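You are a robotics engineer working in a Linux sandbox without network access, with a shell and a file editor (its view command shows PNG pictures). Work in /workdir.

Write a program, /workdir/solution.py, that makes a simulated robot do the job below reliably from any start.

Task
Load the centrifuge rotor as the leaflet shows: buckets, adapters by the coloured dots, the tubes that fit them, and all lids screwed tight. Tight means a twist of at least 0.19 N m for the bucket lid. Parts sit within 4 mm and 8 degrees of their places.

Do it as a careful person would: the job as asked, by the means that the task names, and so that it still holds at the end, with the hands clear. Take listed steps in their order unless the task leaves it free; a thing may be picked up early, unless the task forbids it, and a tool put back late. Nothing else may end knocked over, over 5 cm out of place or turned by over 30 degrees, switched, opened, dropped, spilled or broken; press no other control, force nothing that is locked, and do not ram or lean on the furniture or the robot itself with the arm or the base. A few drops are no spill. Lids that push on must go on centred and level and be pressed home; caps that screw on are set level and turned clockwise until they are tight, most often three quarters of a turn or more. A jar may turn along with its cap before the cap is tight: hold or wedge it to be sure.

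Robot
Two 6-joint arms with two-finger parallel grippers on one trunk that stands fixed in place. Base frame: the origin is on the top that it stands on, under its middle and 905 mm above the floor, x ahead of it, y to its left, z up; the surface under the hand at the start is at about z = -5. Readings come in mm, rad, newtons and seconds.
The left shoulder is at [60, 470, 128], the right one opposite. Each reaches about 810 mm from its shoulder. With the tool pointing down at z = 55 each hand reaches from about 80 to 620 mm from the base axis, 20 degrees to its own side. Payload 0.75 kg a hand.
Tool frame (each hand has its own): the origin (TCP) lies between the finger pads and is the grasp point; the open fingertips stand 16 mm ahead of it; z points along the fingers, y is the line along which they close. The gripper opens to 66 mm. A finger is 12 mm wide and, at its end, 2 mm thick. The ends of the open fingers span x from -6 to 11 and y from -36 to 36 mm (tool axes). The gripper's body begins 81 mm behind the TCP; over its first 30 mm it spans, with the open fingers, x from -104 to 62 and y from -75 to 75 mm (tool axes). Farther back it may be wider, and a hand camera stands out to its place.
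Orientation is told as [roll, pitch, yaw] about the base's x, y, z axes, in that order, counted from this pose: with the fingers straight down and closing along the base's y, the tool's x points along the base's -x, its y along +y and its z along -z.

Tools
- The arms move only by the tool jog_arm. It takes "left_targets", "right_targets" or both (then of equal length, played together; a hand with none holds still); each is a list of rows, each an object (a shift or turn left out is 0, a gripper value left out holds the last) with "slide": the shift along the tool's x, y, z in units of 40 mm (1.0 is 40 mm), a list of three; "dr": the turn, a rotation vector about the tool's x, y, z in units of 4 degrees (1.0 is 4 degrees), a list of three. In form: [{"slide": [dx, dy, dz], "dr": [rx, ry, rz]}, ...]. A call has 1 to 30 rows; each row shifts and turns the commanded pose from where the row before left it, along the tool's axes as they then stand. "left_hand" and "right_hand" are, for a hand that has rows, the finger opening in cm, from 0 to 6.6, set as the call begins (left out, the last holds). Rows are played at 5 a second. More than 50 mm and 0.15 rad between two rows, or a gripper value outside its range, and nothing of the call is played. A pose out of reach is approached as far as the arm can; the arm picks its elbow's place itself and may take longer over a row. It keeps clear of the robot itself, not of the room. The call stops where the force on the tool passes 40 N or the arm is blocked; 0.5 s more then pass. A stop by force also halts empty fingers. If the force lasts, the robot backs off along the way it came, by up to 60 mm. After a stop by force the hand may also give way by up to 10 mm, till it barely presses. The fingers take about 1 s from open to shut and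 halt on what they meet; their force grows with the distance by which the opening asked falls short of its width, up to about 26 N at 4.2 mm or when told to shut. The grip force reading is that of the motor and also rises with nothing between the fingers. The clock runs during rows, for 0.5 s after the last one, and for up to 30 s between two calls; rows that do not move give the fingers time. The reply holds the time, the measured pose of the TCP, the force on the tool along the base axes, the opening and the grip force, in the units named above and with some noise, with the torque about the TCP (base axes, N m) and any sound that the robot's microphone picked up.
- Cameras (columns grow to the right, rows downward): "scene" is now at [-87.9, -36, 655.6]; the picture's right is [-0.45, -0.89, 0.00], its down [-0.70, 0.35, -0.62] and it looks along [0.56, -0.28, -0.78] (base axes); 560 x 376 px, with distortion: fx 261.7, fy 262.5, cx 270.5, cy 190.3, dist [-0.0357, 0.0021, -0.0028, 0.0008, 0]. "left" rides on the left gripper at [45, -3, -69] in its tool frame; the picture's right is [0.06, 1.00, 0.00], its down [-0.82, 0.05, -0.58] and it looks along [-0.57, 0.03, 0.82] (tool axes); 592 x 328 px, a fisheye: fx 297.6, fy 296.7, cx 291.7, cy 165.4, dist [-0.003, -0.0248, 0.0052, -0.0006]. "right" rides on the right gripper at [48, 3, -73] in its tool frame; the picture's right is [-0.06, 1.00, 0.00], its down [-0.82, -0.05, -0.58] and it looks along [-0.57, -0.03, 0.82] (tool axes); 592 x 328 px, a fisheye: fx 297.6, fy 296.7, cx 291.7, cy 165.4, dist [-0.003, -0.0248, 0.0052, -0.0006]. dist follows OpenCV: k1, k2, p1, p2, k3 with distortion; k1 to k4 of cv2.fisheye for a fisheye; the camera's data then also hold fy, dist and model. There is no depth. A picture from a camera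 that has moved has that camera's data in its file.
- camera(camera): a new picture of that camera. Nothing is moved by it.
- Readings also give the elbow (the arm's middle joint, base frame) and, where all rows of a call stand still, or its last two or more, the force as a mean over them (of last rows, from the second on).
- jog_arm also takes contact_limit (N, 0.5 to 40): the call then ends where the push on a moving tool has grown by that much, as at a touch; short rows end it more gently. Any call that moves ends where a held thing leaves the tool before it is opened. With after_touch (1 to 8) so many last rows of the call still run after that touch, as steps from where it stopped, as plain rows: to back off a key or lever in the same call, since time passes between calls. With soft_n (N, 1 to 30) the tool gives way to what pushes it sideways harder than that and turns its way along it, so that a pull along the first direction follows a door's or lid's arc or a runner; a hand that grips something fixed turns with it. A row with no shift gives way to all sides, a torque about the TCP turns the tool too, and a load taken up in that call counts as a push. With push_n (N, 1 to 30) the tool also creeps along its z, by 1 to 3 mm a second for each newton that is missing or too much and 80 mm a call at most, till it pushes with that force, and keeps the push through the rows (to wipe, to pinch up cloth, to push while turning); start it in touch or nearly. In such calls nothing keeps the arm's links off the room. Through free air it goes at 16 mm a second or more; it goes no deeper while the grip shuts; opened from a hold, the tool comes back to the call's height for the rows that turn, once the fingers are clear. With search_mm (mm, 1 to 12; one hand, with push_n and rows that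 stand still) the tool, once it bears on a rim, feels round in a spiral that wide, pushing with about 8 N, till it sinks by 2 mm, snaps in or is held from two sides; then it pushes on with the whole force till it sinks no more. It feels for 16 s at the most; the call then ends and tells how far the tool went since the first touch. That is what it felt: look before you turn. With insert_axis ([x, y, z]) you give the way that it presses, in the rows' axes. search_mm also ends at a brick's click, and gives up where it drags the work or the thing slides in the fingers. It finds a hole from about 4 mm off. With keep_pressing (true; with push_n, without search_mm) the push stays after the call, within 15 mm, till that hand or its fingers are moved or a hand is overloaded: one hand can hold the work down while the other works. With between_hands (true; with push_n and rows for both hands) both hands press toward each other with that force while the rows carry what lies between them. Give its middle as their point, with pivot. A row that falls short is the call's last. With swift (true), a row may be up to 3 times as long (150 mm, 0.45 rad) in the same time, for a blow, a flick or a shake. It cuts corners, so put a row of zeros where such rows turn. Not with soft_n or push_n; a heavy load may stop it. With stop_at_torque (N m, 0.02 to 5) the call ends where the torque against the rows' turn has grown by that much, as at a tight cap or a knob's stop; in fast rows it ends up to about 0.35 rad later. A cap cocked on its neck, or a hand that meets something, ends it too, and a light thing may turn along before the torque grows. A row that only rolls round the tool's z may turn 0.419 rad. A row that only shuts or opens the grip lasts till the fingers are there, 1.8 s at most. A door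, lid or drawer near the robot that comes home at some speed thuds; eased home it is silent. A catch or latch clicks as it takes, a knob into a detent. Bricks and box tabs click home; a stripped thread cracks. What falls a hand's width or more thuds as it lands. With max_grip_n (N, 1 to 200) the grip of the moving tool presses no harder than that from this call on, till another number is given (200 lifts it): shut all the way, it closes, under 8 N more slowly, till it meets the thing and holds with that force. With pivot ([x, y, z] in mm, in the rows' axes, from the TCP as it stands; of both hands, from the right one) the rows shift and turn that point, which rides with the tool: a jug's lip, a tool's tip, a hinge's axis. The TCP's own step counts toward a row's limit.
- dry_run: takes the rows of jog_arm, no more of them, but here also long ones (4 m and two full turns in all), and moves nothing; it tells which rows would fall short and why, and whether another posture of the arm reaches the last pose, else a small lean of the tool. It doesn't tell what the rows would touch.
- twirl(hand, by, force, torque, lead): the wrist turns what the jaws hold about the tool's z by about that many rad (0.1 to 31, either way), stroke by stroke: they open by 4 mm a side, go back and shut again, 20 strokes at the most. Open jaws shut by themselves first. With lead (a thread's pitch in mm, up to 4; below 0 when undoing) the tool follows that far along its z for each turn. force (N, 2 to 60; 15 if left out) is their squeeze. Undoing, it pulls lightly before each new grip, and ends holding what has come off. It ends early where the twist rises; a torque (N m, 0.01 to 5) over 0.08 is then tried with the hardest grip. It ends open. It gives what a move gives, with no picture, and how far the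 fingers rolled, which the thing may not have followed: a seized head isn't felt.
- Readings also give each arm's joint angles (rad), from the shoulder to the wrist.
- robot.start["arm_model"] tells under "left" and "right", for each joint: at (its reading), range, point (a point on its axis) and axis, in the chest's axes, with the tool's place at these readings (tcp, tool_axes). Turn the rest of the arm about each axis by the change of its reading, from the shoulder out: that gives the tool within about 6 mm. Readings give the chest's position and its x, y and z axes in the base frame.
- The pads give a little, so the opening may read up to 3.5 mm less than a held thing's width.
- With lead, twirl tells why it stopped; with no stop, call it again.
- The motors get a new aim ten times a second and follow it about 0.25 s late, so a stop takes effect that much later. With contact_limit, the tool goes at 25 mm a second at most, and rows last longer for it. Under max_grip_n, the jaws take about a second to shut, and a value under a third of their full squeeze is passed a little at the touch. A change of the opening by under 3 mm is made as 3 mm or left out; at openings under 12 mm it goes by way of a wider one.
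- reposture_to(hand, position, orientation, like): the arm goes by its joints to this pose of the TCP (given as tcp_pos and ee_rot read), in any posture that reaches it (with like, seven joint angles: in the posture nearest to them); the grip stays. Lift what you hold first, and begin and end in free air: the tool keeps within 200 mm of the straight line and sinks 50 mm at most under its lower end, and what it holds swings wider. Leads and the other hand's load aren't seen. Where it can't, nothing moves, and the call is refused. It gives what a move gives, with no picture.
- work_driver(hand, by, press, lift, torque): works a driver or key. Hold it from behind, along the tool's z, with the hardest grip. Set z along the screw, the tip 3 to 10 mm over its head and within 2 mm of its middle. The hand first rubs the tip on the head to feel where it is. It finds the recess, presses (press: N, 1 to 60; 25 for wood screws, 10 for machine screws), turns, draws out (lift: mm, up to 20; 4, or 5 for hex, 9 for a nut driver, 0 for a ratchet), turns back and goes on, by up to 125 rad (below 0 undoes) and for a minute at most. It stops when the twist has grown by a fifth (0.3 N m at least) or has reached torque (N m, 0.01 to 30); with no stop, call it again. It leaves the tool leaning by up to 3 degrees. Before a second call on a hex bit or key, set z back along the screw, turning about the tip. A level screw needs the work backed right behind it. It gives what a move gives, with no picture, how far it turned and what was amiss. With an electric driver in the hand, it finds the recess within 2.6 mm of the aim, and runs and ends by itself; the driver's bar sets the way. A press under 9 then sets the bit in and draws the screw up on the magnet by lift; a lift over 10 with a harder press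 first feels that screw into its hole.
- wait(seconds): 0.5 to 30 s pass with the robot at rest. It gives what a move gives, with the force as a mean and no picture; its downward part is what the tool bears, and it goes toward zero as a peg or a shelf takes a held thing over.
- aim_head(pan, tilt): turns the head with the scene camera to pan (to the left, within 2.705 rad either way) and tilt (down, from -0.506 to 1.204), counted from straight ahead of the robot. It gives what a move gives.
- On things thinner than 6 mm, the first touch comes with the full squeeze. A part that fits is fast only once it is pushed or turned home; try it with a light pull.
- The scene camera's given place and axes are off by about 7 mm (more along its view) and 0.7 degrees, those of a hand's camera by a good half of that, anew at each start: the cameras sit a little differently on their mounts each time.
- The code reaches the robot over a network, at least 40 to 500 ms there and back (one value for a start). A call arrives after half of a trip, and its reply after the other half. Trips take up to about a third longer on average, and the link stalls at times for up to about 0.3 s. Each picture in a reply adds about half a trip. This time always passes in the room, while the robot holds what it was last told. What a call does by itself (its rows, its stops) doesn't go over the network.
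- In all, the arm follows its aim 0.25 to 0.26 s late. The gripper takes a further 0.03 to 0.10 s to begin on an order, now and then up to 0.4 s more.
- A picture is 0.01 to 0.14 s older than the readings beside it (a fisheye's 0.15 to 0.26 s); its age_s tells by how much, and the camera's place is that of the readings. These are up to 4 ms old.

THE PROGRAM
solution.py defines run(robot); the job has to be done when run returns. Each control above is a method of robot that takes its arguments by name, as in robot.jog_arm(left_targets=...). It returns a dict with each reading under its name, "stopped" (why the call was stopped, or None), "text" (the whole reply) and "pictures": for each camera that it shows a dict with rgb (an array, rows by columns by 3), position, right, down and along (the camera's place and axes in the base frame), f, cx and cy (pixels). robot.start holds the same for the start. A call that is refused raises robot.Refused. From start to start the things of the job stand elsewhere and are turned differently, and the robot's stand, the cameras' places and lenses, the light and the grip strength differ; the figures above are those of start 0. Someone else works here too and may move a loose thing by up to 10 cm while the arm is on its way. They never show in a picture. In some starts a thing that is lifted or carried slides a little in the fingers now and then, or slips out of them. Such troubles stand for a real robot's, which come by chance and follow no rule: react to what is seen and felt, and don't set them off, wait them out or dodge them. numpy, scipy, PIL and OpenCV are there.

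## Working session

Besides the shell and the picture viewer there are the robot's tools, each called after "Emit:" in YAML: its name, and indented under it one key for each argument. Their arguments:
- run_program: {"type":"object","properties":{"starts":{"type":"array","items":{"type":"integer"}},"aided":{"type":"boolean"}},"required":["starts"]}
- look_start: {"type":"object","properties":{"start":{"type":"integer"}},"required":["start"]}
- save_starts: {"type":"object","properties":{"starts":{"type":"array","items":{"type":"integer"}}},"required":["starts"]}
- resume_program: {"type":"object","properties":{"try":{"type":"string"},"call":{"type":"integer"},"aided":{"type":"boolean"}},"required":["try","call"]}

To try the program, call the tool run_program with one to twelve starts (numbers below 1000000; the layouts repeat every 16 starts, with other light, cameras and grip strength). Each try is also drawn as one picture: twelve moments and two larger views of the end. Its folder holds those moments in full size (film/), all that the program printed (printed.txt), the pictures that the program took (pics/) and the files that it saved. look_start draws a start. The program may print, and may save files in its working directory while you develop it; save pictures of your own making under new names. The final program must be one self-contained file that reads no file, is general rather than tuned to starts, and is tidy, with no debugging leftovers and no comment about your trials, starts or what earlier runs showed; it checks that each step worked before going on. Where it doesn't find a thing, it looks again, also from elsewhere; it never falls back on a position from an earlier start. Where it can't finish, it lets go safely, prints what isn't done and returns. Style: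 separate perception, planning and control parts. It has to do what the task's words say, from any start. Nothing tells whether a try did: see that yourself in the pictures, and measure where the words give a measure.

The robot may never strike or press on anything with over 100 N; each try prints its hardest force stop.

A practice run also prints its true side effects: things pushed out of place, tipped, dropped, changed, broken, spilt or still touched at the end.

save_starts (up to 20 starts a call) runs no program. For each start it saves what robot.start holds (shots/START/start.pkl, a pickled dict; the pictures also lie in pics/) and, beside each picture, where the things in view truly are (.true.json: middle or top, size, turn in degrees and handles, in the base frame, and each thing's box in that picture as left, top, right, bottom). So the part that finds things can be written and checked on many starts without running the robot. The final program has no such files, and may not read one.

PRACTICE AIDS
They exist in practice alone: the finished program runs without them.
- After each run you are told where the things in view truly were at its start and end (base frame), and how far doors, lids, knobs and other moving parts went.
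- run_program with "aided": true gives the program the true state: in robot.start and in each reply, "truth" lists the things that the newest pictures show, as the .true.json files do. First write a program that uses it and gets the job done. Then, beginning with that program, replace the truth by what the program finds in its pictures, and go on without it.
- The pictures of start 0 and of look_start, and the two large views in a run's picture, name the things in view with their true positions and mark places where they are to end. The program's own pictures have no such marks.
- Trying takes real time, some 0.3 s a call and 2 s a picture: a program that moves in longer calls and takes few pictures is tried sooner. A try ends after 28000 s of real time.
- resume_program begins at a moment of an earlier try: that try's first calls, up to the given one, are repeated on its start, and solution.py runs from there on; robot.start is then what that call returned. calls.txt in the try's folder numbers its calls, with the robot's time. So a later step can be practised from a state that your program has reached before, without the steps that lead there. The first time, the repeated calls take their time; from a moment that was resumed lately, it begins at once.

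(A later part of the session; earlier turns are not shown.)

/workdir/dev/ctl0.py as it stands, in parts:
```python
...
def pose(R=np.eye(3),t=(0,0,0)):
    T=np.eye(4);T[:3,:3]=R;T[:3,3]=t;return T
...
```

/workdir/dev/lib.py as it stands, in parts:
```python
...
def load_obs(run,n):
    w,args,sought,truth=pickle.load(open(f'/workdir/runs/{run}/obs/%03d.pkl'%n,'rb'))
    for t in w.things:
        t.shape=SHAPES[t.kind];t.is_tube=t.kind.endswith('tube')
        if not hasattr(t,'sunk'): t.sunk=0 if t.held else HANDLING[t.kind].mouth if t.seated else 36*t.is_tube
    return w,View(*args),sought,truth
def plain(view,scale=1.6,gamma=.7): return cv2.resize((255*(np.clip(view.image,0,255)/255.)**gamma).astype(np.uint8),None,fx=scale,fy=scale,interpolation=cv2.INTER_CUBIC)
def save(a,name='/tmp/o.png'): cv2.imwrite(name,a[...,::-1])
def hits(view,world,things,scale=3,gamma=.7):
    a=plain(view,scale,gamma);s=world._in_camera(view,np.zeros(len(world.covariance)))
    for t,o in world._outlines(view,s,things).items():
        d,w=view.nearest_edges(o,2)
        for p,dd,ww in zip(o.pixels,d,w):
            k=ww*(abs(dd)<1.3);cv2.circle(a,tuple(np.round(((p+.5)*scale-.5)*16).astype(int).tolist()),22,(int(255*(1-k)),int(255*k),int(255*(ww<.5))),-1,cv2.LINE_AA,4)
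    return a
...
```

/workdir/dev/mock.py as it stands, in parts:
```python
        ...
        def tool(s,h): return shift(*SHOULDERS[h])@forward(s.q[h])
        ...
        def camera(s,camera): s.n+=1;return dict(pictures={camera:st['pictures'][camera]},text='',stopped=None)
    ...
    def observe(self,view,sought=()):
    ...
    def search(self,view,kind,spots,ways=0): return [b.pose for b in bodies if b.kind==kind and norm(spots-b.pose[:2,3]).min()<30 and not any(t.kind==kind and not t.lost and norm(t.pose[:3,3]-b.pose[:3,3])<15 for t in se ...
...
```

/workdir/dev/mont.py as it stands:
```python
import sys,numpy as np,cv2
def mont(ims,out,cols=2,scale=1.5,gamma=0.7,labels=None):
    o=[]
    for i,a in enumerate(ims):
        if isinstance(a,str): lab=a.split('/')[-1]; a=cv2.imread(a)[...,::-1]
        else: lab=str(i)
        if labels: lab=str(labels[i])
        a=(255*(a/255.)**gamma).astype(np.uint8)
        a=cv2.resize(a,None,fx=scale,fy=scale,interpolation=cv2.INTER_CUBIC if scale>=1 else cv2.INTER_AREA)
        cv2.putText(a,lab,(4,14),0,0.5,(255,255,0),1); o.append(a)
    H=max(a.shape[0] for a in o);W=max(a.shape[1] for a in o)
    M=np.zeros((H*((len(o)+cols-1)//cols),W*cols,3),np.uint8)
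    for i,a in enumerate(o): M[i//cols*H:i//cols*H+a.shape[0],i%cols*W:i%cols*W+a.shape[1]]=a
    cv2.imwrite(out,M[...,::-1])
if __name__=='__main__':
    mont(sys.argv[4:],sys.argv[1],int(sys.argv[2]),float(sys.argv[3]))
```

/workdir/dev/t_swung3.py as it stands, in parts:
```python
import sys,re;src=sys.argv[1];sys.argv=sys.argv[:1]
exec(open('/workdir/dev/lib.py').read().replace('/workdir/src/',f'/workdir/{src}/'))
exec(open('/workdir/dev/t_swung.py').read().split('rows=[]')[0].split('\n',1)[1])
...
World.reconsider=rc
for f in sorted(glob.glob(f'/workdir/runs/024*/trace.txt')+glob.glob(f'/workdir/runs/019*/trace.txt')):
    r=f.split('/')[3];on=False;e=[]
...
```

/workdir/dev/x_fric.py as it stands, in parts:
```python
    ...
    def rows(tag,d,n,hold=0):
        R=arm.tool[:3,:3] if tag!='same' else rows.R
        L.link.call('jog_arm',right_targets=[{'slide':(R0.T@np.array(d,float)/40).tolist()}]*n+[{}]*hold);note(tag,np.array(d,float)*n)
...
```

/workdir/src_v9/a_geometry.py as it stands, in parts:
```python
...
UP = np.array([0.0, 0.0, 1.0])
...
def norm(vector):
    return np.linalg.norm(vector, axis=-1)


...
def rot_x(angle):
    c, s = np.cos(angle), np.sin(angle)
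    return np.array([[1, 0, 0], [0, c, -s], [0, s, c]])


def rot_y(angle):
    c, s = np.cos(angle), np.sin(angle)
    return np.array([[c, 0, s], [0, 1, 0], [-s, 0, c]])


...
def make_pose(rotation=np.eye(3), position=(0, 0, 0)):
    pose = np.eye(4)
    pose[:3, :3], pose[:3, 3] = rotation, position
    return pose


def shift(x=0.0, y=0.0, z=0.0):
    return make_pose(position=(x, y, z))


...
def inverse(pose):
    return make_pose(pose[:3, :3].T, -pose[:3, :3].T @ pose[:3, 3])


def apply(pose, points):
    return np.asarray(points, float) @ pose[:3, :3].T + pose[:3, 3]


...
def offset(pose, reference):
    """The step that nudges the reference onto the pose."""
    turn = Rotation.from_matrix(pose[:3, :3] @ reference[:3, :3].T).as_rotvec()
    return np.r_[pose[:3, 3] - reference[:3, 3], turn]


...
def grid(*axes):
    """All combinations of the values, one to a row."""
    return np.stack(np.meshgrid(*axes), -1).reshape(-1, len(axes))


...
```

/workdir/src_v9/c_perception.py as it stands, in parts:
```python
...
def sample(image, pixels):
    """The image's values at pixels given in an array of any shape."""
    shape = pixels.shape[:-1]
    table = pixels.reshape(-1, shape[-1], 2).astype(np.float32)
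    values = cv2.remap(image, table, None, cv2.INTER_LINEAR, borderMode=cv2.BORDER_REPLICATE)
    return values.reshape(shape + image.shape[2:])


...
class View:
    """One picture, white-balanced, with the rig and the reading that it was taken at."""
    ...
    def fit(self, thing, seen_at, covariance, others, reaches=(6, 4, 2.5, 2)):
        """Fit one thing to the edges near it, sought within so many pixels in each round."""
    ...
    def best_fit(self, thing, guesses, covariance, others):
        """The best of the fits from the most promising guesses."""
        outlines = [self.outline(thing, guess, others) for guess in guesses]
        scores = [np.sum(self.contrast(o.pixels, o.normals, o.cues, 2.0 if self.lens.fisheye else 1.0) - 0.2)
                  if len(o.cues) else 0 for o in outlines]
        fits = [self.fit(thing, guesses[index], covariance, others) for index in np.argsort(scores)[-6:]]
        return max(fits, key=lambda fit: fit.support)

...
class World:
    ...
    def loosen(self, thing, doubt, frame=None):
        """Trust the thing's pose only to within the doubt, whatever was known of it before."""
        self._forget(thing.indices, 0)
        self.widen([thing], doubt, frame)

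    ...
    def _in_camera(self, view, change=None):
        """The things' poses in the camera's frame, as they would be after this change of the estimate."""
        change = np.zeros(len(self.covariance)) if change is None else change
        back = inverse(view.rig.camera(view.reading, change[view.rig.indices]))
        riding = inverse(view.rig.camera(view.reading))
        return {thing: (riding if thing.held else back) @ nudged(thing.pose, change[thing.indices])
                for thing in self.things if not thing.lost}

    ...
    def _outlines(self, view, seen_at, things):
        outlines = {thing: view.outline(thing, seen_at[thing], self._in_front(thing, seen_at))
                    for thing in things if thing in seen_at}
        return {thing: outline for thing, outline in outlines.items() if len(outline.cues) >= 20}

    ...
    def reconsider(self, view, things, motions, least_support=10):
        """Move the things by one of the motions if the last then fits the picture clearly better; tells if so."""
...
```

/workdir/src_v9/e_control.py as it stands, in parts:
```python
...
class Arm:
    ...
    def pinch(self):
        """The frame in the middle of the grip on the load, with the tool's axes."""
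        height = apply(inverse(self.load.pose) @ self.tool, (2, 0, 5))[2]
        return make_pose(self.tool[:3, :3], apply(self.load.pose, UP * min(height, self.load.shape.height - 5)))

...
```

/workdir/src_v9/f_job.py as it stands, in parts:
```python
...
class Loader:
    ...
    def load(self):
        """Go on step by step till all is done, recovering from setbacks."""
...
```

```bash
cd /workdir && cat > dev/t_claim.py <<'EOF'
"""t_claim.py KINDWORD RUNGLOB... : how reconsider behaves on held parts, with and without background edges discounted"""
exec(open('/workdir/dev/lib.py').read())
import re,copy
cv2.setNumThreads(1)
def slips_of(tool,part):
    h=apply(inverse(part.pose)@tool,(2,0,5))[2];pinch=make_pose(tool[:3,:3],apply(part.pose,UP*min(h,part.shape.height-5)))
    f=lambda a,s:shift(z=-s)@pinch@make_pose(rot_y(a))@inverse(pinch)
    return [f(a,s) for a,s in grid(np.radians(np.arange(-60,61,3)),(-3,0,3,6,10,15))],f
class Claimed(View):
    def nearest_edges(self,o,reach):
        d,w=View.nearest_edges(self,o,reach);return d,w*sample(self.free,o.pixels+o.normals*d[:,None])
    def contrast(self,p,n,c,b): return View.contrast(self,p,n,c,b)*sample(self.free,p)
def variants(w,v,part):
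    s=w._in_camera(v);free=np.ones_like(v.usable)
    for o in w._outlines(v,s,[t for t in s if t is not part]).values():
        for p in o.pixels.round().astype(int): cv2.circle(free,tuple(p.tolist()),3,0,-1)
    a=copy.copy(v);a.usable=v.usable*free
    b=copy.copy(v);b.__class__=Claimed;b.free=free
    return v,a,b
for g in sys.argv[2:]:
  for d in sorted(glob.glob(f'/workdir/runs/{g}')):
    run=d.split('/')[-1];L=open(d+'/trace.txt').read().split('\n');kind=None;prior=None
    for l in L:
        if '> take' in l: kind=l.split('take ')[1].split(' tilt')[0];prior=None
        m=re.search(r'obs (\d+) .*\*',l)
        if not(m and kind and sys.argv[1] in kind): continue
        w,v,sought,T=load_obs(run,int(m[1]));part=sought[0]
        if not part.held: continue
        cam=v.rig.camera(v.reading);tool=v.rig.tool(v.reading)
        if prior is not None:
            keep=part.pose;out=[]
            for k in range(3):
                part.pose=cam@prior;vv=variants(w,v,part)[k];S,f=slips_of(tool,part);fr=np.diag(np.repeat([2,.02],3)**2)
                best=vv.best_fit(part,[inverse(cam)@x@part.pose for x in S],fr,[]);stay=vv.fit(part,prior,fr,[])
                e=offset(best.seen_at,prior);out.append('%5.1f %.2f %5.1f d %4.1f'%(stay.support,stay.match,best.support-stay.support,norm(e[:3])))
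            print(run,m[1],part.kind.split()[0],' | '.join(out),flush=True);part.pose=keep
        mm=w.observe(v,sought)
        if prior is None or run!='031_start147' or not 120<int(m[1])<132: prior=inverse(v.rig.camera(v.reading))@part.pose
EOF
export OMP_NUM_THREADS=1 OPENBLAS_NUM_THREADS=1; (time python3 dev/t_claim.py tube '031_*' '024_*' > /tmp/c1.txt) & python3 dev/t_claim.py tube '026_*' '023_*' > /tmp/c2.txt; wait; cat /tmp/c1.txt /tmp/c2.txt | wc -l; cat /tmp/c1.txt /tmp/c2.txt | awk '($6>3&&$8>3)||($12>3&&$14>3)||($18>3&&$20>3)'
```

```text
332
031_start147 122 slim  -1.2 0.43  13.6 d 11.4 |  -0.6 0.44   4.5 d 10.9 |  -3.5 0.39   7.8 d 19.2
031_start147 123 slim  -5.1 0.37  11.9 d 22.8 |  -3.6 0.39   9.0 d 18.9 |  -5.4 0.36  10.8 d 18.9
031_start147 124 slim   3.3 0.50   4.0 d 28.8 |   3.9 0.51   3.4 d 28.8 |   1.7 0.48   5.7 d 28.8
031_start147 125 slim   4.3 0.52   9.7 d 42.6 |   6.0 0.56   8.0 d 42.6 |   3.4 0.50  10.5 d 42.6
031_start147 126 slim  -8.0 0.32  16.4 d 10.6 | -15.5 0.21  25.7 d 10.6 | -15.6 0.21  22.4 d 10.7
031_start147 127 slim  -7.9 0.32  15.6 d 14.0 |  -7.9 0.32  14.9 d 13.3 |  -7.9 0.32  12.7 d 17.6
031_start147 128 slim  -7.6 0.33  10.7 d 12.5 |  -7.6 0.33  15.9 d 11.6 |  -7.5 0.33  10.7 d 12.5
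031_start147 129 slim -13.6 0.24  18.5 d  7.8 | -12.7 0.25  19.0 d 18.5 | -13.6 0.24  20.1 d 18.5
031_start147 130 slim -13.4 0.24  15.8 d 13.0 | -13.4 0.24  19.9 d 12.7 | -13.4 0.24  14.7 d 12.8
031_start147 131 slim  -8.4 0.32  17.5 d 19.4 |  -8.4 0.32  17.5 d 19.4 |  -8.4 0.32  17.5 d 19.4
031_start147 132 slim  -5.3 0.37  16.5 d  9.5 |  -5.3 0.37  16.5 d  9.5 |  -5.3 0.37  16.5 d  9.5
031_start148 99 slim  22.3 0.78   4.6 d  8.8 |  22.6 0.80   0.0 d  0.3 |  21.3 0.76   0.0 d  0.3
031_start148 101 slim  23.3 0.79   4.8 d  9.3 |  24.3 0.84   0.0 d  0.1 |  22.1 0.77   1.5 d  7.7
031_start148 102 slim  22.4 0.78   3.6 d  9.3 |  22.9 0.81   0.0 d  0.1 |  21.2 0.76   0.4 d  7.7
031_start150 113 slim  15.0 0.81   3.1 d 10.0 |  15.0 0.81   3.1 d 10.0 |  15.0 0.81   3.1 d 10.0
031_start150 114 slim  11.6 0.73   6.5 d  5.5 |  11.6 0.73   6.5 d  5.5 |  11.6 0.73   6.5 d  5.5
031_start158 100 slim  20.1 0.76   3.4 d 10.1 |  20.9 0.79   0.3 d  1.1 |  19.0 0.74   0.0 d  0.3
024_start71 109 wide  13.4 0.64  19.2 d  5.4 |  12.9 0.65  19.1 d  5.4 |  11.5 0.62  19.0 d  5.7
024_start76 104 slim  14.6 0.66   4.7 d 11.0 |  15.3 0.69   0.0 d  0.1 |  15.1 0.67   0.0 d  0.1
024_start76 105 slim  19.2 0.73   3.1 d 10.3 |  19.3 0.75   0.0 d  0.1 |  18.3 0.72   0.0 d  0.1
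024_start86 114 slim  13.4 0.76   5.0 d  5.2 |  13.4 0.76   5.0 d  5.2 |  13.4 0.76   5.0 d  5.2
024_start90 118 slim  16.9 0.81   6.9 d  4.9 |  16.9 0.81   6.9 d  4.9 |  16.9 0.81   6.9 d  4.9
024_start90 119 slim  19.3 0.85   6.2 d  4.9 |  19.3 0.85   6.2 d  4.9 |  19.3 0.85   6.2 d  4.9
026_start118 111 slim  14.7 0.78   3.8 d  6.0 |  14.7 0.78   3.8 d  6.0 |  14.7 0.78   3.8 d  6.0
026_start197 128 slim  18.9 0.73   5.6 d  9.6 |  19.4 0.74   0.0 d  0.2 |  18.2 0.72   0.0 d  0.2
023_start64 93 slim  21.6 0.78   6.0 d 11.3 |  22.6 0.81   0.0 d  0.5 |  20.8 0.77   0.0 d  0.5
023_start64 94 slim  22.0 0.78   3.5 d 10.7 |  21.7 0.78   0.0 d  0.1 |  21.0 0.77   0.0 d  0.1
023_start65 115 slim  22.4 0.79   6.0 d 11.7 |  22.8 0.80   1.0 d  0.3 |  22.3 0.79   1.0 d  0.3
023_start72 120 wide  14.8 0.66  20.0 d  5.6 |   9.1 0.59  25.2 d  5.6 |   9.8 0.59  23.8 d  5.6
023_start78 99 slim  20.4 0.76   4.6 d 11.0 |  21.2 0.79   0.0 d  0.1 |  17.5 0.72   1.7 d  1.0
real	2m10.007s
user	2m7.250s
sys	0m0.995s
```

```bash
cd /workdir && cat > /tmp/z.py <<'EOF'
exec(open('/workdir/dev/lib.py').read())
run='031_start147';ims=[];prior=None
for n in (120,121,122,123,125,138):
    w,v,sought,T=load_obs(run,n);part=sought[0]
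    if n in(120,121,138): w.observe(v,sought);prior=inverse(v.rig.camera(v.reading))@part.pose;print(n,'in tool',apply(inverse(v.rig.tool(v.reading)),part.top),apply(inverse(v.rig.tool(v.reading)),part.pose[:3,3]),v.rig.values[12:15])
    else: part.pose=v.rig.camera(v.reading)@prior
    s=3.5;c=lambda a:a[int(20*s):int(210*s),int(235*s):int(335*s)]
    ims.append(np.vstack([c(plain(v,s)),c(hits(v,w,[part],s))]))
save(np.hstack(ims))
EOF
python3 /tmp/z.py
```

```text
120 in tool [ 3.54 -0.07 26.33] [  3.7   -0.55 140.83] [ 4.77  4.38 -4.31]
121 in tool [ 1.96  0.03 -5.  ] [  1.55   0.72 109.5 ] [ 4.77  4.38 -4.31]
138 in tool [ 2.17 -0.04 -1.96] [ 10.85   0.67 112.21] [ 4.77  4.4  -3.99]
```

View /tmp/o.png

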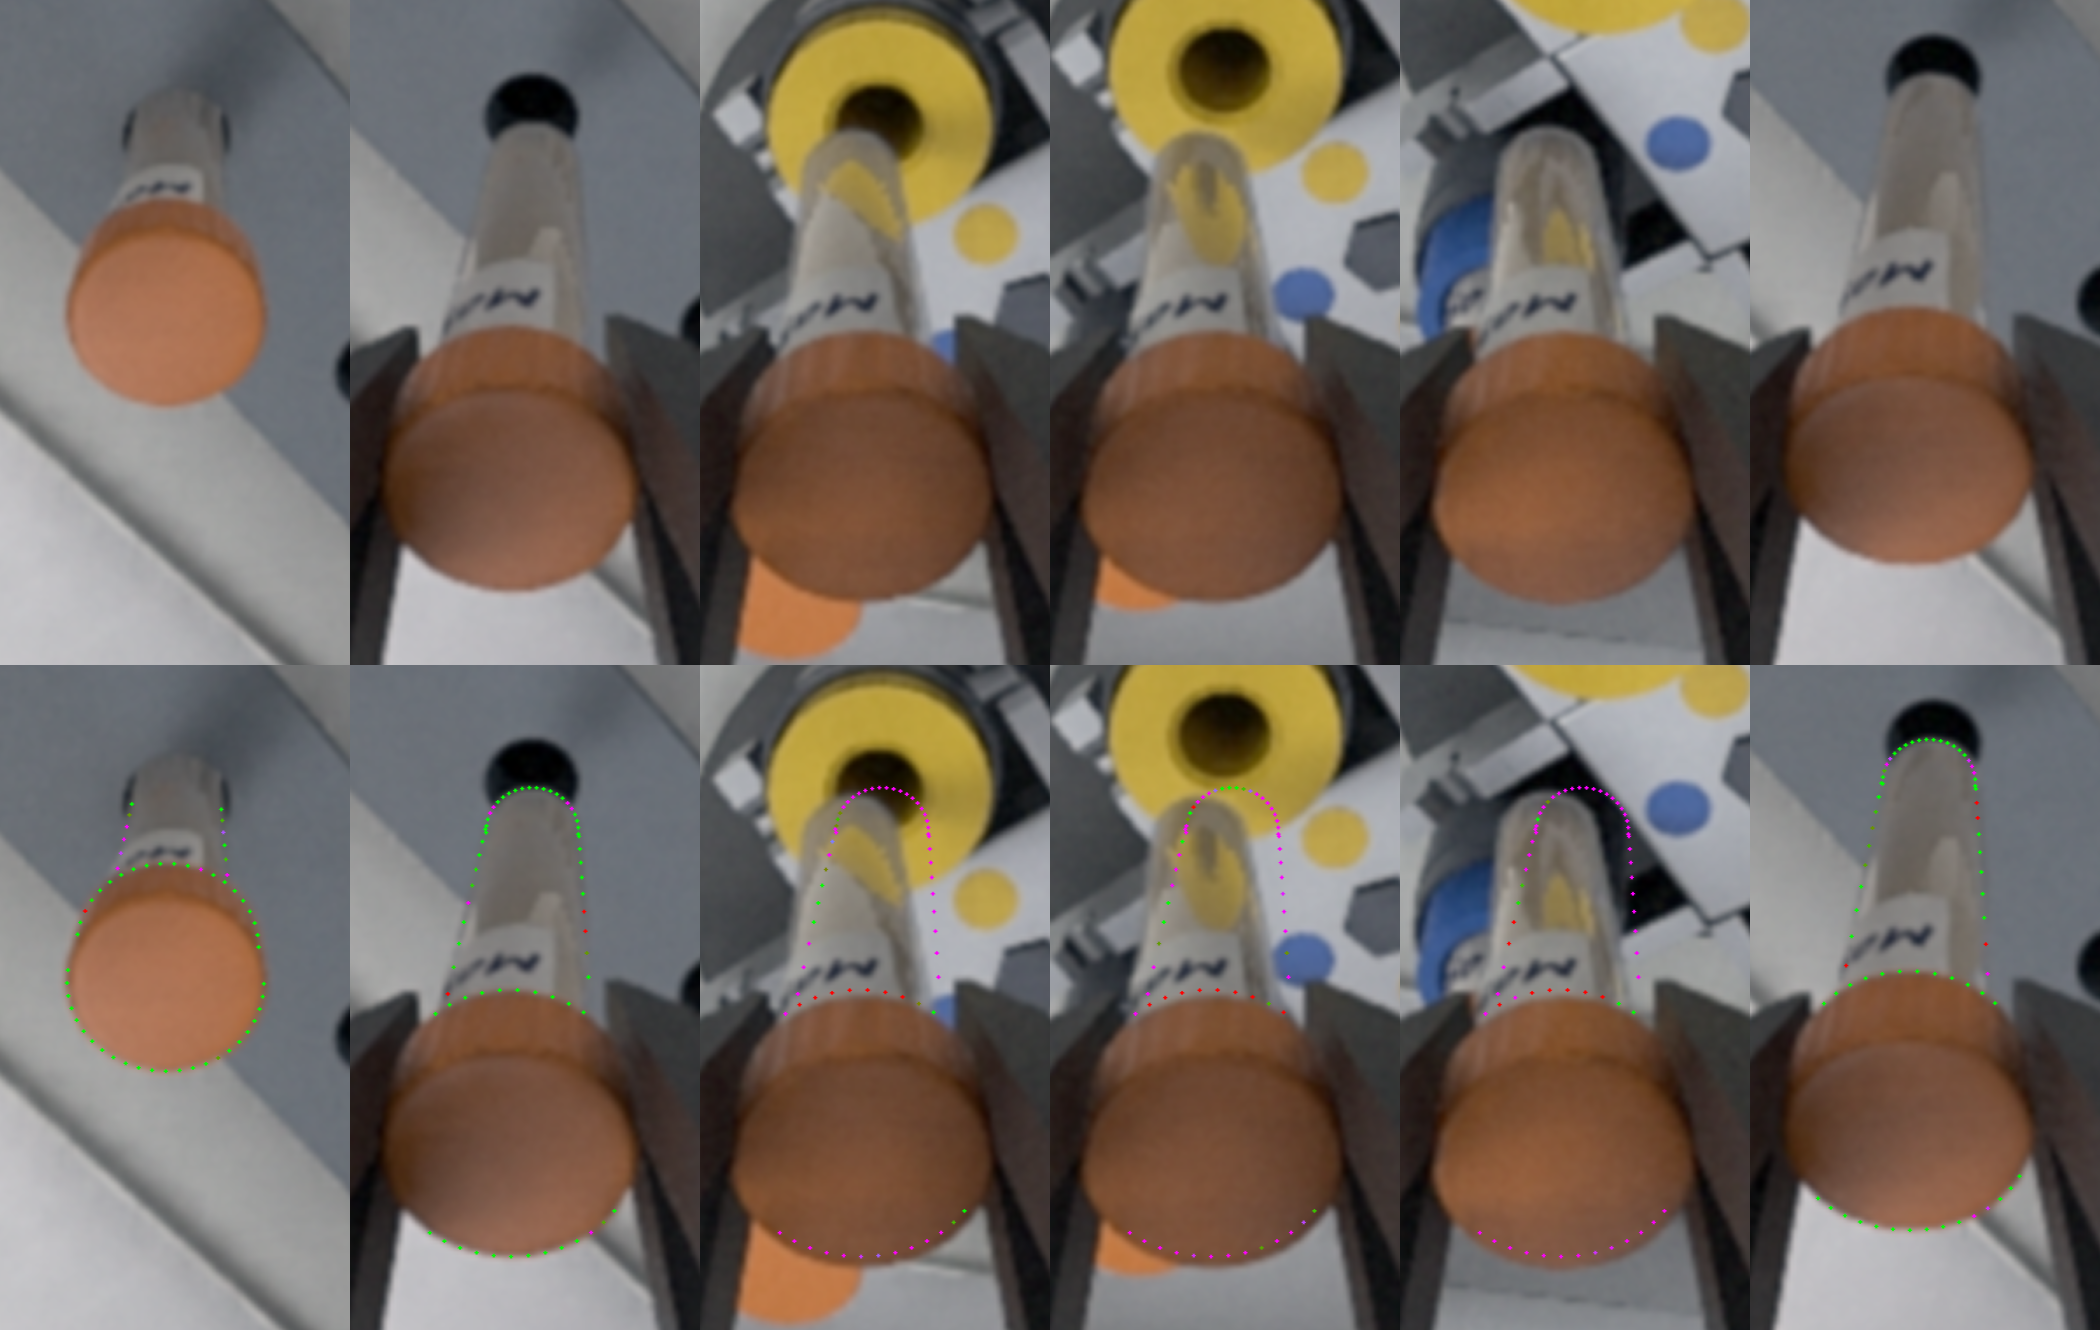

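```bash
cd /workdir && sed -n 1,110p src/d_planning.py; cat > /tmp/z.py <<'EOF'
exec(open('/workdir/dev/lib.py').read())
import re
cv2.setNumThreads(1)
for g in sys.argv[1:]:
  for d in sorted(glob.glob(f'/workdir/runs/{g}')):
    run=d.split('/')[-1];L=open(d+'/trace.txt').read().split('\n');kind=None;rows=[]
    for l in L+['> take right x tilt 0']:
        if '> take' in l:
            if len(rows)>1: R=np.array(rows);print(kind.split()[1],'top z %5.1f x %4.1f w %4.1f %4.1f'%(R[0,2],R[0,0],R[0,6],R[-1,6]),'foot y %5.1f dy %5.1f dx %5.1f dz %5.1f'%(R[0,4],R[1,4]-R[0,4],R[1,3]-R[0,3],R[1,2]-R[0,2]),'tilt',tilt,run)
            kind=l.split('take ')[1].split(' tilt')[0];rows=[];tilt=l.split('tilt ')[1].split()[0]
        m=re.search(r'obs (\d+) .*\*',l)
        if not(m and kind and 'tube' in kind): continue
        w,v,sought,T=load_obs(run,int(m[1]));part=sought[0]
        if not part.held: continue
        w.observe(v,sought);b=inverse(v.rig.tool(v.reading));rows.append([*apply(b,part.top),*apply(b,part.pose[:3,3]),pickle.load(open(f'{d}/obs/%03d.pkl'%int(m[1]),'rb'))[1][3]])
EOF
export OMP_NUM_THREADS=1 OPENBLAS_NUM_THREADS=1; python3 /tmp/z.py '031_*' '024_*' > /tmp/c1.txt & python3 /tmp/z.py '026_*' '023_*' > /tmp/c2.txt; wait; cat /tmp/c1.txt /tmp/c2.txt | grep slim | sort -k4 -n | awk 'NR<=22||NR%5==0'; cat /tmp/c1.txt /tmp/c2.txt | grep wide | sort -k4 -n | awk 'NR<=8||NR%12==0'
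```

```text
# ======================================================================================
# Planning
# ======================================================================================


@dataclass(frozen=True)
class Handling:
    """How a kind of part is gripped and put into the rotor."""
    depth: float        # of the finger pads below its top
    side_depth: float   # the same, where it lies and is taken from above
    opening: float      # of the fingers round it
    seat: float         # of its foot above the foot of what carries it
    mouth: float        # above its seat, where it begins to enter


HANDLING = {
    "bucket": Handling(12, 15, 66, 12, 56),
    "blue adapter": Handling(6, 35, 62, 4, 74),
    "yellow adapter": Handling(6, 35, 62, 4, 74),
    "wide tube": Handling(11, 5, 54, 6, 84),
    "slim tube": Handling(11, 5, 44, 6, 84),
    "lid": Handling(17, 28, 66, 73.5, 4.5),
}
LOADS = (("bucket", "blue adapter", "wide tube", "lid"), ("bucket", "yellow adapter", "slim tube", "lid"))
TILTS = np.radians([0, 5, 10, 15, 20, 25, 30, 35, 40, 45, -10, -20, -30, -40, -45])
SIDE_TILTS = np.radians(grid((1, -1), (45, 60, 30, 75, 90, 105, 120, 135, 150)).prod(1))
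HEADINGS = np.radians(np.arange(0, 360, 15))
HOVER = 55.0            # how far short of a grasp the hand stops to look
SPARE = 0.15            # how much of the joints' ranges a planned grasp leaves unused
STRAY = 100.0           # how far somebody may move a loose part
ELBOW_ROOM = 150.0      # that the hand needs about a fallen part
THREAD_PITCH = 3.0
TURN_STEP = 0.025
TRAY_HALF, TRAY_THICKNESS = (160.0, 410.0), 4.0
SHELF_AHEAD = 202.0     # of the rotor; a shelf runs along the tray's far side
LEAFLET_LEFT, LEAFLET_TOP = 480.0, 240.0
TRUNK_RADIUS = 70.0


class Slot:
    """One of the rotor's four places, with the parts that it is to get and those that it has."""

    def __init__(self, rotor, quarter):
        self.rotor, self.quarter = rotor, quarter
        self.kinds = LOADS[quarter % 2]
        self.parts = []
        self.turned = 0.0
        self.tight = False
        self.lifted = False

    @property
    def wanted(self):
        """The kind of part that comes next, if any."""
        return (self.kinds + (None,))[len(self.parts)]

    @property
    def frame(self):
        return self.rotor.pose @ spin(self.quarter * np.pi / 2) @ shift(SLOT_PLACE)

    @property
    def pins(self):
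        """The frame in the middle of the bucket's pins, with y along them and z toward the top part."""
        middle = apply(self.parts[0].pose, UP * PIN_HEIGHT)
        axis = unit(self.parts[-1].top - middle)
        outward = unit(np.cross(self.frame[:3, 1], axis))
        return make_pose(np.c_[outward, np.cross(axis, outward), axis], middle)

    @property
    def swing(self):
        """How far the bucket is swung from upright."""
        return np.arcsin(self.pins[:3, 2] @ self.frame[:3, 0]) if self.parts else 0.0

    def swung_to(self, swing, side=0):
        """The motion that swings the bucket to this angle; propped on the rotor's disc, it leans to the side."""
        hanging = HANDLING["bucket"].seat + PIN_HEIGHT
        propped = SHAPES["rotor"].height + PIN_HEIGHT * np.cos(swing) + SHAPES["bucket"].radius * abs(np.sin(swing))
        lift = max(propped - hanging, 0)
        attitude = rot_x(side * lift / FORK_INNER) @ rot_y(swing)
        return self.frame @ make_pose(attitude, UP * (hanging + lift)) @ inverse(self.pins)

    def seat(self, kind):
        """Where a part of this kind is to sit: upright, under the mouth of what carries it."""
        level, below = self.kinds.index(kind), self.frame
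        if level:
            carrier = self.parts[level == 2]
            below = make_pose(below[:3, :3], carrier.top - UP * carrier.shape.height)
        screwed = THREAD_PITCH * self.turned / (2 * np.pi) * (kind == "lid")
        return below @ shift(z=HANDLING[kind].seat - screwed)


@dataclass
class Move:
    """Carry a part into a slot or, to take it up afresh, to a free spot on the tray."""
    cost: float
    side: str
    part: Thing
    tilt: float
    take: float         # the hand's heading about the part's axis where it is taken
    put: float          # and about the axis of its place
    slot: Slot = None
    spot: np.ndarray = None
    tweak: np.ndarray = field(default_factory=shift)    # tried where the part does not go in as aimed

    @property
    def place(self):
        return (self.slot.seat(self.part.kind) if self.slot else self.spot) @ self.tweak


def grasp(kind, heading, tilt, deeper=0.0):
    """The tool's pose in the frame of the part that it grips."""
slim top z  -5.9 x  2.9 w 19.2 18.1 foot y  -4.4 dy  -2.7 dx  -0.1 dz  -1.4 tilt 0 023_start79
slim top z  -5.3 x  2.4 w 19.4 19.4 foot y  -1.7 dy  -0.8 dx   0.2 dz  -0.3 tilt 0 026_start149
slim top z  -5.2 x  1.2 w 19.5 19.5 foot y  -1.7 dy   0.1 dx  -0.1 dz  -0.0 tilt 0 024_start67
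slim top z  -5.1 x  1.6 w 19.1 19.1 foot y  -2.6 dy  -0.1 dx  -0.1 dz  -0.1 tilt 0 031_start213
slim top z  -5.0 x  2.0 w 18.7 16.9 foot y   0.7 dy  -0.4 dx  10.8 dz  -3.0 tilt 0 031_start147
slim top z  -4.8 x  1.6 w 19.5 19.5 foot y   0.7 dy   0.5 dx   0.0 dz  -0.2 tilt 0 023_start64
slim top z  -4.7 x  2.0 w 18.6 18.6 foot y  -0.8 dy   0.2 dx  -0.2 dz  -0.2 tilt 0 026_start114
slim top z  -4.5 x  1.5 w 19.9 19.9 foot y   0.1 dy   0.1 dx  -0.2 dz  -0.1 tilt 0 023_start78
slim top z  -4.5 x  2.5 w 19.2 19.2 foot y   0.2 dy  -0.2 dx  -0.1 dz  -0.2 tilt 0 026_start136
slim top z  -4.4 x  2.1 w 19.2 19.0 foot y   1.9 dy   0.7 dx   0.1 dz  -0.3 tilt 0 031_start158
slim top z  -4.2 x -2.3 w 20.1 20.1 foot y   0.1 dy  -0.0 dx  -0.2 dz  -0.0 tilt 15 026_start165
slim top z  -4.1 x  1.5 w 20.1 20.1 foot y   1.5 dy  -0.3 dx  -0.1 dz  -0.0 tilt 0 024_start90
slim top z  -4.0 x  1.3 w 20.4 20.4 foot y   1.8 dy   0.3 dx  -0.1 dz  -0.0 tilt 0 031_start148
slim top z  -4.0 x  2.8 w 19.1 19.1 foot y  -0.2 dy   0.1 dx   0.3 dz  -0.2 tilt 0 031_start155
slim top z  -4.0 x -2.1 w 20.1 20.1 foot y  -0.1 dy  -0.1 dx  -0.3 dz  -0.1 tilt 15 024_start117
slim top z  -3.8 x  0.8 w 19.7 19.7 foot y   1.8 dy   0.7 dx  -0.0 dz  -0.2 tilt 0 023_start75
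slim top z  -3.7 x -1.6 w 20.2 20.2 foot y   0.8 dy  -0.0 dx  -0.1 dz  -0.3 tilt 15 031_start168
slim top z  -3.5 x  2.5 w 20.3 20.3 foot y   0.7 dy   0.2 dx  -0.1 dz  -0.1 tilt 0 024_start71
slim top z  -3.5 x -3.1 w 20.1 20.1 foot y  -0.0 dy   0.2 dx   0.6 dz  -0.0 tilt 20 031_start213
slim top z  -3.4 x  1.3 w 20.2 20.2 foot y   0.7 dy   0.2 dx  -0.0 dz  -0.1 tilt 0 026_start181
slim top z  -3.4 x  1.5 w 20.4 20.4 foot y  -0.8 dy   0.6 dx   0.0 dz  -0.2 tilt 0 031_start144
slim top z  -3.4 x  2.0 w 20.2 20.2 foot y   0.9 dy   0.2 dx  -0.1 dz  -0.2 tilt 0 026_start133
slim top z  -3.3 x -1.0 w 19.9 19.9 foot y  -1.2 dy  -0.1 dx   0.1 dz  -0.1 tilt 15 023_start69
slim top z  -3.1 x  2.1 w 20.4 20.4 foot y  -0.3 dy   0.0 dx  -0.1 dz  -0.2 tilt 0 031_start152
slim top z  -2.9 x  0.5 w 20.2 20.2 foot y  -1.0 dy  -0.7 dx   0.1 dz  -0.0 tilt 5 026_start118
slim top z  -2.8 x  1.9 w 20.1 20.1 foot y  -0.4 dy  -0.1 dx  -0.1 dz  -0.1 tilt 0 026_start165
slim top z  -2.8 x -1.9 w 20.2 20.2 foot y  -0.6 dy   0.3 dx   1.9 dz  -0.4 tilt 15 026_start181
slim top z  -2.7 x -2.7 w 20.1 20.1 foot y  -1.0 dy   0.6 dx   0.4 dz  -0.1 tilt 20 024_start85
slim top z  -2.5 x  2.3 w 20.2 20.2 foot y  -0.8 dy  -0.2 dx  -0.1 dz   0.1 tilt 0 024_start67
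slim top z  -2.3 x  1.0 w 20.4 20.4 foot y  -0.9 dy   0.4 dx  -0.0 dz  -0.0 tilt 0 031_start144
slim top z  -2.2 x  1.5 w 20.2 20.2 foot y  -0.3 dy   0.2 dx  -0.3 dz   0.2 tilt 0 023_start72
slim top z  -2.1 x  2.1 w 20.2 20.2 foot y   0.6 dy   0.1 dx  -0.0 dz  -0.1 tilt 0 023_start73
slim top z  -1.9 x  1.8 w 20.2 20.2 foot y   0.5 dy  -0.5 dx  -0.1 dz  -0.1 tilt 0 026_start106
slim top z  -1.8 x -2.6 w 20.2 20.2 foot y  -0.5 dy  -0.3 dx   1.5 dz  -0.5 tilt 25 026_start106
slim top z  -1.4 x  1.7 w 20.3 20.3 foot y   0.5 dy  -0.6 dx   0.1 dz  -0.2 tilt 0 031_start154
slim top z  -1.1 x  2.7 w 20.2 20.2 foot y  -0.8 dy   0.1 dx  -0.0 dz  -0.0 tilt 0 024_start76
slim top z  -0.9 x -2.9 w 20.4 20.4 foot y   0.0 dy  -0.3 dx  -0.4 dz   0.0 tilt 25 024_start90
wide top z  -5.4 x -0.7 w 31.3 31.3 foot y   0.4 dy  -0.3 dx  -0.0 dz  -0.2 tilt 10 024_start85
wide top z  -5.2 x  2.1 w 31.8 31.8 foot y  -0.4 dy  -0.2 dx   0.2 dz  -0.2 tilt 0 031_start151
wide top z  -5.2 x -0.4 w 31.5 31.5 foot y   0.4 dy  -0.1 dx   0.0 dz  -0.3 tilt 10 026_start197
wide top z  -4.9 x  3.0 w 31.5 31.5 foot y   0.1 dy   0.1 dx  -0.1 dz   0.1 tilt 0 026_start113
wide top z  -4.8 x  1.3 w 30.9 30.7 foot y  -0.3 dy   0.4 dx   0.1 dz   0.1 tilt 0 024_start68
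wide top z  -4.8 x -0.8 w 31.4 31.4 foot y   1.1 dy  -0.1 dx   0.0 dz  -0.3 tilt 10 023_start69
wide top z  -4.3 x  1.8 w 31.5 31.5 foot y  -0.4 dy  -0.2 dx   0.3 dz  -0.1 tilt 0 026_start136
wide top z  -4.3 x  2.0 w 31.4 31.4 foot y   1.4 dy  -0.3 dx   0.2 dz  -0.2 tilt 0 023_start69
wide top z  -3.9 x  1.4 w 31.7 31.7 foot y   0.7 dy   0.9 dx  -0.4 dz  -0.1 tilt 0 031_start147
wide top z  -3.3 x  0.7 w 31.9 31.9 foot y  -1.3 dy  -0.1 dx  -0.1 dz  -0.1 tilt 5 026_start122
wide top z  -3.0 x  1.6 w 32.1 31.9 foot y   0.3 dy  -0.2 dx   0.6 dz   5.5 tilt 5 023_start72
wide top z  -2.8 x  2.7 w 31.8 31.8 foot y   0.9 dy   0.3 dx   0.0 dz  -0.0 tilt 0 031_start148
wide top z  -2.4 x  1.6 w 31.8 31.8 foot y  -0.6 dy   0.2 dx   0.2 dz   0.0 tilt 0 023_start77
wide top z  -2.1 x -1.0 w 32.1 32.1 foot y  -1.6 dy  -0.1 dx  -0.1 dz   0.2 tilt 15 026_start118
wide top z  -1.5 x  2.5 w 32.5 32.5 foot y  -0.4 dy   0.0 dx   0.1 dz  -0.1 tilt 0 023_start78
wide top z   0.3 x  0.5 w 32.0 32.0 foot y   0.4 dy  -0.1 dx   0.1 dz  -0.2 tilt 10 031_start213
```

```bash
cd /workdir && head -20 src/a_geometry.py && cat > dev/t_claim2.py <<'EOF'
"""t_claim2.py KINDWORD EVERY RUNGLOB... : recover synthetic slips, by variant"""
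exec(open('/workdir/dev/lib.py').read())
import re,copy
cv2.setNumThreads(1)
rng=np.random.default_rng(1)
def pinch_of(tool,part):
    h=apply(inverse(part.pose)@tool,(2,0,5))[2];return make_pose(tool[:3,:3],apply(part.pose,UP*min(h,part.shape.height-5)))
def slip(pinch,a,s,b=0): return shift(z=-s)@pinch@make_pose(rot_y(a)@rot_x(b))@inverse(pinch)
def without(w,v,part):
    s=w._in_camera(v);a=copy.copy(v);a.usable=v.usable.copy()
    for o in w._outlines(v,s,[t for t in s if t is not part]).values():
        for p in o.pixels.round().astype(int): cv2.circle(a.usable,tuple(p.tolist()),3,0,-1)
    return a
count=0
for g in sys.argv[3:]:
  for d in sorted(glob.glob(f'/workdir/runs/{g}')):
    run=d.split('/')[-1];L=open(d+'/trace.txt').read().split('\n');kind=None
    for l in L:
        if '> take' in l: kind=l.split('take ')[1].split(' tilt')[0]
        m=re.search(r'obs (\d+) .*\*',l)
        if not(m and kind and sys.argv[1] in kind) or run=='031_start147' and 121<int(m[1])<133: continue
        w,v,sought,T=load_obs(run,int(m[1]));part=sought[0]
        if not part.held: continue
        count+=1
        if count%int(sys.argv[2]): continue
        w.observe(v,sought);true=inverse(v.rig.camera(v.reading))@part.pose
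        for case in ('none','y','x') if part.is_tube else ('none','y'):
            p=dict(none=(0,0,0),y=(rng.uniform(-.25,.25)*(rng.random()<.6),-rng.uniform(0,7),0),x=(rng.uniform(-.02,.02),0,rng.choice([-1,1])*rng.uniform(.02,.07)))[case];out=[]
            for k in range(4 if part.is_tube else 2):
                w,v,sought,T=load_obs(run,int(m[1]));part=sought[0];tool=v.rig.tool(v.reading)
                part.pose=v.rig.camera(v.reading)@true;part.pose=slip(pinch_of(tool,part),*p)@part.pose;P=pinch_of(tool,part)
                S=[slip(P,a,s) for a,s in grid(np.radians(np.arange(-60,61,3)),(-3,0,3,6,10,15))]
                if k>=2: S+=[slip(P,0,0,b) for b in np.radians(np.arange(-6,7))]
                w.reconsider(without(w,v,part) if k%2 else v,[part],S)
                w.loosen(part,[0.7,1,2,0.012,0.012,0.02],pinch_of(tool,part));mm=w.observe(v,[part]).get(part,0)
                e=(inverse(tool)@v.rig.camera(v.reading))[:3,:3]@offset(inverse(v.rig.camera(v.reading))@part.pose,true)[:3]
                out.append('%.1f %.2f'%(norm(e[:2]),mm))
            print(run,m[1],part.kind.split()[-1],case,*out,np.round(p,2),flush=True)
EOF
cat > /tmp/sum.py <<'EOF'
import sys,numpy as np,collections
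R=collections.defaultdict(list)
for l in sys.stdin:
    a=l.split('[')[0].split();R[a[2],a[3]].append(np.array(a[4:],float))
for k,v in R.items():
    v=np.array(v);e=v[:,::2];print(k,len(v),'>1.5:',(e>1.5).sum(0),'>3:',(e>3).sum(0),'>6:',(e>6).sum(0),'median',np.median(e,0))
EOF
export OMP_NUM_THREADS=1 OPENBLAS_NUM_THREADS=1; timeout 550 python3 dev/t_claim2.py tube 7 '031_*' '024_*' > /tmp/c1.txt & timeout 550 python3 dev/t_claim2.py tube 7 '026_*' '023_*' > /tmp/c2.txt; wait; cat /tmp/c1.txt /tmp/c2.txt | python3 /tmp/sum.py
```

```text
"""Load a swing-out centrifuge rotor: buckets, adapters, tubes, then the lids, screwed tight.

Perception fits the parts' outlines to the pictures and keeps one estimate of where the parts,
the arms and the cameras truly are. Planning chooses arms, grasps and routes from that estimate.
Control moves an arm along them. The job puts these together, checks each step and recovers.

Lengths are in mm and angles in rad; a pose is a 4x4 matrix. The world frame is the robot's
base frame with z = 0 on the tray. A part's own frame has its origin in the middle of its foot.
"""
from contextlib import suppress
from dataclasses import dataclass, field
from itertools import product

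import cv2
import numpy as np
from scipy.linalg import block_diag
from scipy.spatial.transform import Rotation

# ======================================================================================
# Geometry
('tube', 'none') 72 >1.5: [0 0 0 0] >3: [0 0 0 0] >6: [0 0 0 0] median [0. 0. 0. 0.]
('tube', 'y') 72 >1.5: [15 12 15 12] >3: [12  9 12  9] >6: [10  7 10  7] median [0.1 0.1 0.1 0.1]
('tube', 'x') 72 >1.5: [12 10  2  2] >3: [11  9  0  0] >6: [11  9  0  0] median [0.6 0.6 0.2 0.2]
```

```bash
cd /workdir && cat /tmp/c1.txt /tmp/c2.txt | awk '$11>1.5'
```

```text
031_start152 134 tube y 9.9 0.79 9.9 0.79 9.9 0.79 9.9 0.79 [ 0.09 -0.54  0.  ]
024_start104 138 tube y 8.3 0.80 8.3 0.80 8.3 0.80 8.3 0.80 [ 0.07 -4.73  0.  ]
024_start67 97 tube y 6.7 0.80 6.7 0.80 6.7 0.80 6.7 0.80 [ 0.07 -4.98  0.  ]
024_start85 112 tube y 2.1 0.89 2.1 0.89 2.1 0.89 2.1 0.89 [-0.24 -5.25  0.  ]
024_start85 112 tube x 1.3 0.87 1.3 0.87 1.6 0.88 1.6 0.88 [-0.02  0.   -0.04]
024_start86 119 tube y 1.6 0.92 1.6 0.92 1.6 0.92 1.6 0.92 [-0.   -6.76  0.  ]
024_start88 101 tube x 2.7 0.87 2.7 0.87 2.7 0.87 2.7 0.87 [-0.02  0.   -0.02]
026_start106 108 tube y 2.0 0.91 2.0 0.91 2.0 0.91 2.0 0.91 [ 0.16 -3.85  0.  ]
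026_start120 121 tube y 5.4 0.71 5.4 0.71 5.4 0.71 5.4 0.71 [-0.08 -1.37  0.  ]
026_start122 111 tube y 3.6 0.88 3.6 0.88 3.6 0.88 3.6 0.88 [ 0.09 -0.54  0.  ]
026_start165 129 tube y 9.6 0.81 9.6 0.81 9.6 0.81 9.6 0.81 [ 0.09 -2.7   0.  ]
023_start66 114 tube y 8.9 0.81 8.9 0.81 8.9 0.81 8.9 0.81 [ 0.07 -4.73  0.  ]
023_start70 106 tube y 8.9 0.81 8.9 0.81 8.9 0.81 8.9 0.81 [ 0.07 -4.98  0.  ]
023_start75 112 tube y 10.1 0.77 10.1 0.77 10.1 0.77 10.1 0.77 [ 0.12 -3.39  0.  ]
```

```bash
cd /workdir && python3 - <<'EOF'
s=open('dev/t_claim2.py').read()
s=s.replace("s=w._in_camera(v);a=copy.copy(v)","s=w._in_camera(v);del s[part];a=copy.copy(v)")
s=s.replace("for k in range(4 if part.is_tube else 2)","for k in (0,3)")
open('dev/t_claim2.py','w').write(s)
EOF
export OMP_NUM_THREADS=1 OPENBLAS_NUM_THREADS=1; timeout 550 python3 dev/t_claim2.py tube 7 '031_*' '024_*' > /tmp/c1.txt & timeout 550 python3 dev/t_claim2.py tube 7 '026_*' '023_*' > /tmp/c2.txt; wait; cat /tmp/c1.txt /tmp/c2.txt | python3 /tmp/sum.py;  cat /tmp/c1.txt /tmp/c2.txt | awk '$7>3'
```

```text
('tube', 'none') 72 >1.5: [0 0] >3: [0 0] >6: [0 0] median [0. 0.]
('tube', 'y') 72 >1.5: [15 12] >3: [12  9] >6: [10  7] median [0.1 0.1]
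('tube', 'x') 72 >1.5: [12  2] >3: [11  0] >6: [11  0] median [0.6 0.2]
031_start152 134 tube y 9.9 0.79 9.9 0.79 [ 0.09 -0.54  0.  ]
024_start104 138 tube y 8.3 0.80 8.3 0.80 [ 0.07 -4.73  0.  ]
024_start67 97 tube y 6.7 0.80 6.7 0.80 [ 0.07 -4.98  0.  ]
026_start120 121 tube y 5.4 0.71 5.4 0.71 [-0.08 -1.37  0.  ]
026_start122 111 tube y 3.6 0.88 3.6 0.88 [ 0.09 -0.54  0.  ]
026_start165 129 tube y 9.6 0.81 9.6 0.81 [ 0.09 -2.7   0.  ]
023_start66 114 tube y 8.9 0.81 8.9 0.81 [ 0.07 -4.73  0.  ]
023_start70 106 tube y 8.9 0.81 8.9 0.81 [ 0.07 -4.98  0.  ]
023_start75 112 tube y 10.1 0.77 10.1 0.77 [ 0.12 -3.39  0.  ]
```

```bash
cd /workdir && export OMP_NUM_THREADS=1 OPENBLAS_NUM_THREADS=1; (timeout 280 python3 dev/t_claim2.py bucket 6 '031_*' '024_*' ; timeout 280 python3 dev/t_claim2.py adapter 6 '031_*' '024_*') > /tmp/c3.txt & timeout 560 python3 dev/t_claim2.py lid 5 '031_*' '026_*' > /tmp/c4.txt; wait; cat /tmp/c3.txt /tmp/c4.txt | python3 /tmp/sum.py;  cat /tmp/c3.txt /tmp/c4.txt | awk '$7>3||$5>3'
```

```text
('bucket', 'none') 50 >1.5: [0 0] >3: [0 0] >6: [0 0] median [0.1 0.1]
('bucket', 'y') 50 >1.5: [1 0] >3: [0 0] >6: [0 0] median [0.1 0.1]
('adapter', 'none') 44 >1.5: [0 0] >3: [0 0] >6: [0 0] median [0. 0.]
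('adapter', 'y') 44 >1.5: [0 0] >3: [0 0] >6: [0 0] median [0.1 0.1]
('lid', 'none') 84 >1.5: [0 1] >3: [0 0] >6: [0 0] median [0.1 0.1]
('lid', 'y') 84 >1.5: [13 12] >3: [8 8] >6: [7 6] median [0.2 0.2]
031_start148 164 lid y 5.4 0.44 5.4 0.44 [-0.12 -0.74  0.  ]
031_start150 181 lid y 6.5 0.40 6.5 0.40 [-0.15 -2.2   0.  ]
031_start155 128 lid y 0.1 0.58 3.8 0.64 [ 0.   -4.25  0.  ]
031_start155 156 lid y 8.0 0.42 8.0 0.42 [-0.18 -2.37  0.  ]
031_start213 172 lid y 9.5 0.37 0.5 0.58 [-0.23 -1.47  0.  ]
026_start113 168 lid y 9.9 0.31 9.9 0.31 [-0.24 -5.25  0.  ]
026_start122 145 lid y 8.5 0.39 0.6 0.58 [ 0.15 -5.95  0.  ]
026_start133 194 lid y 2.5 0.58 7.0 0.14 [ 0.15 -5.17  0.  ]
026_start149 196 lid y 10.8 0.19 10.8 0.19 [ 0.23 -1.47  0.  ]
026_start197 184 lid y 7.7 0.50 7.7 0.50 [-0.22 -5.78  0.  ]
```

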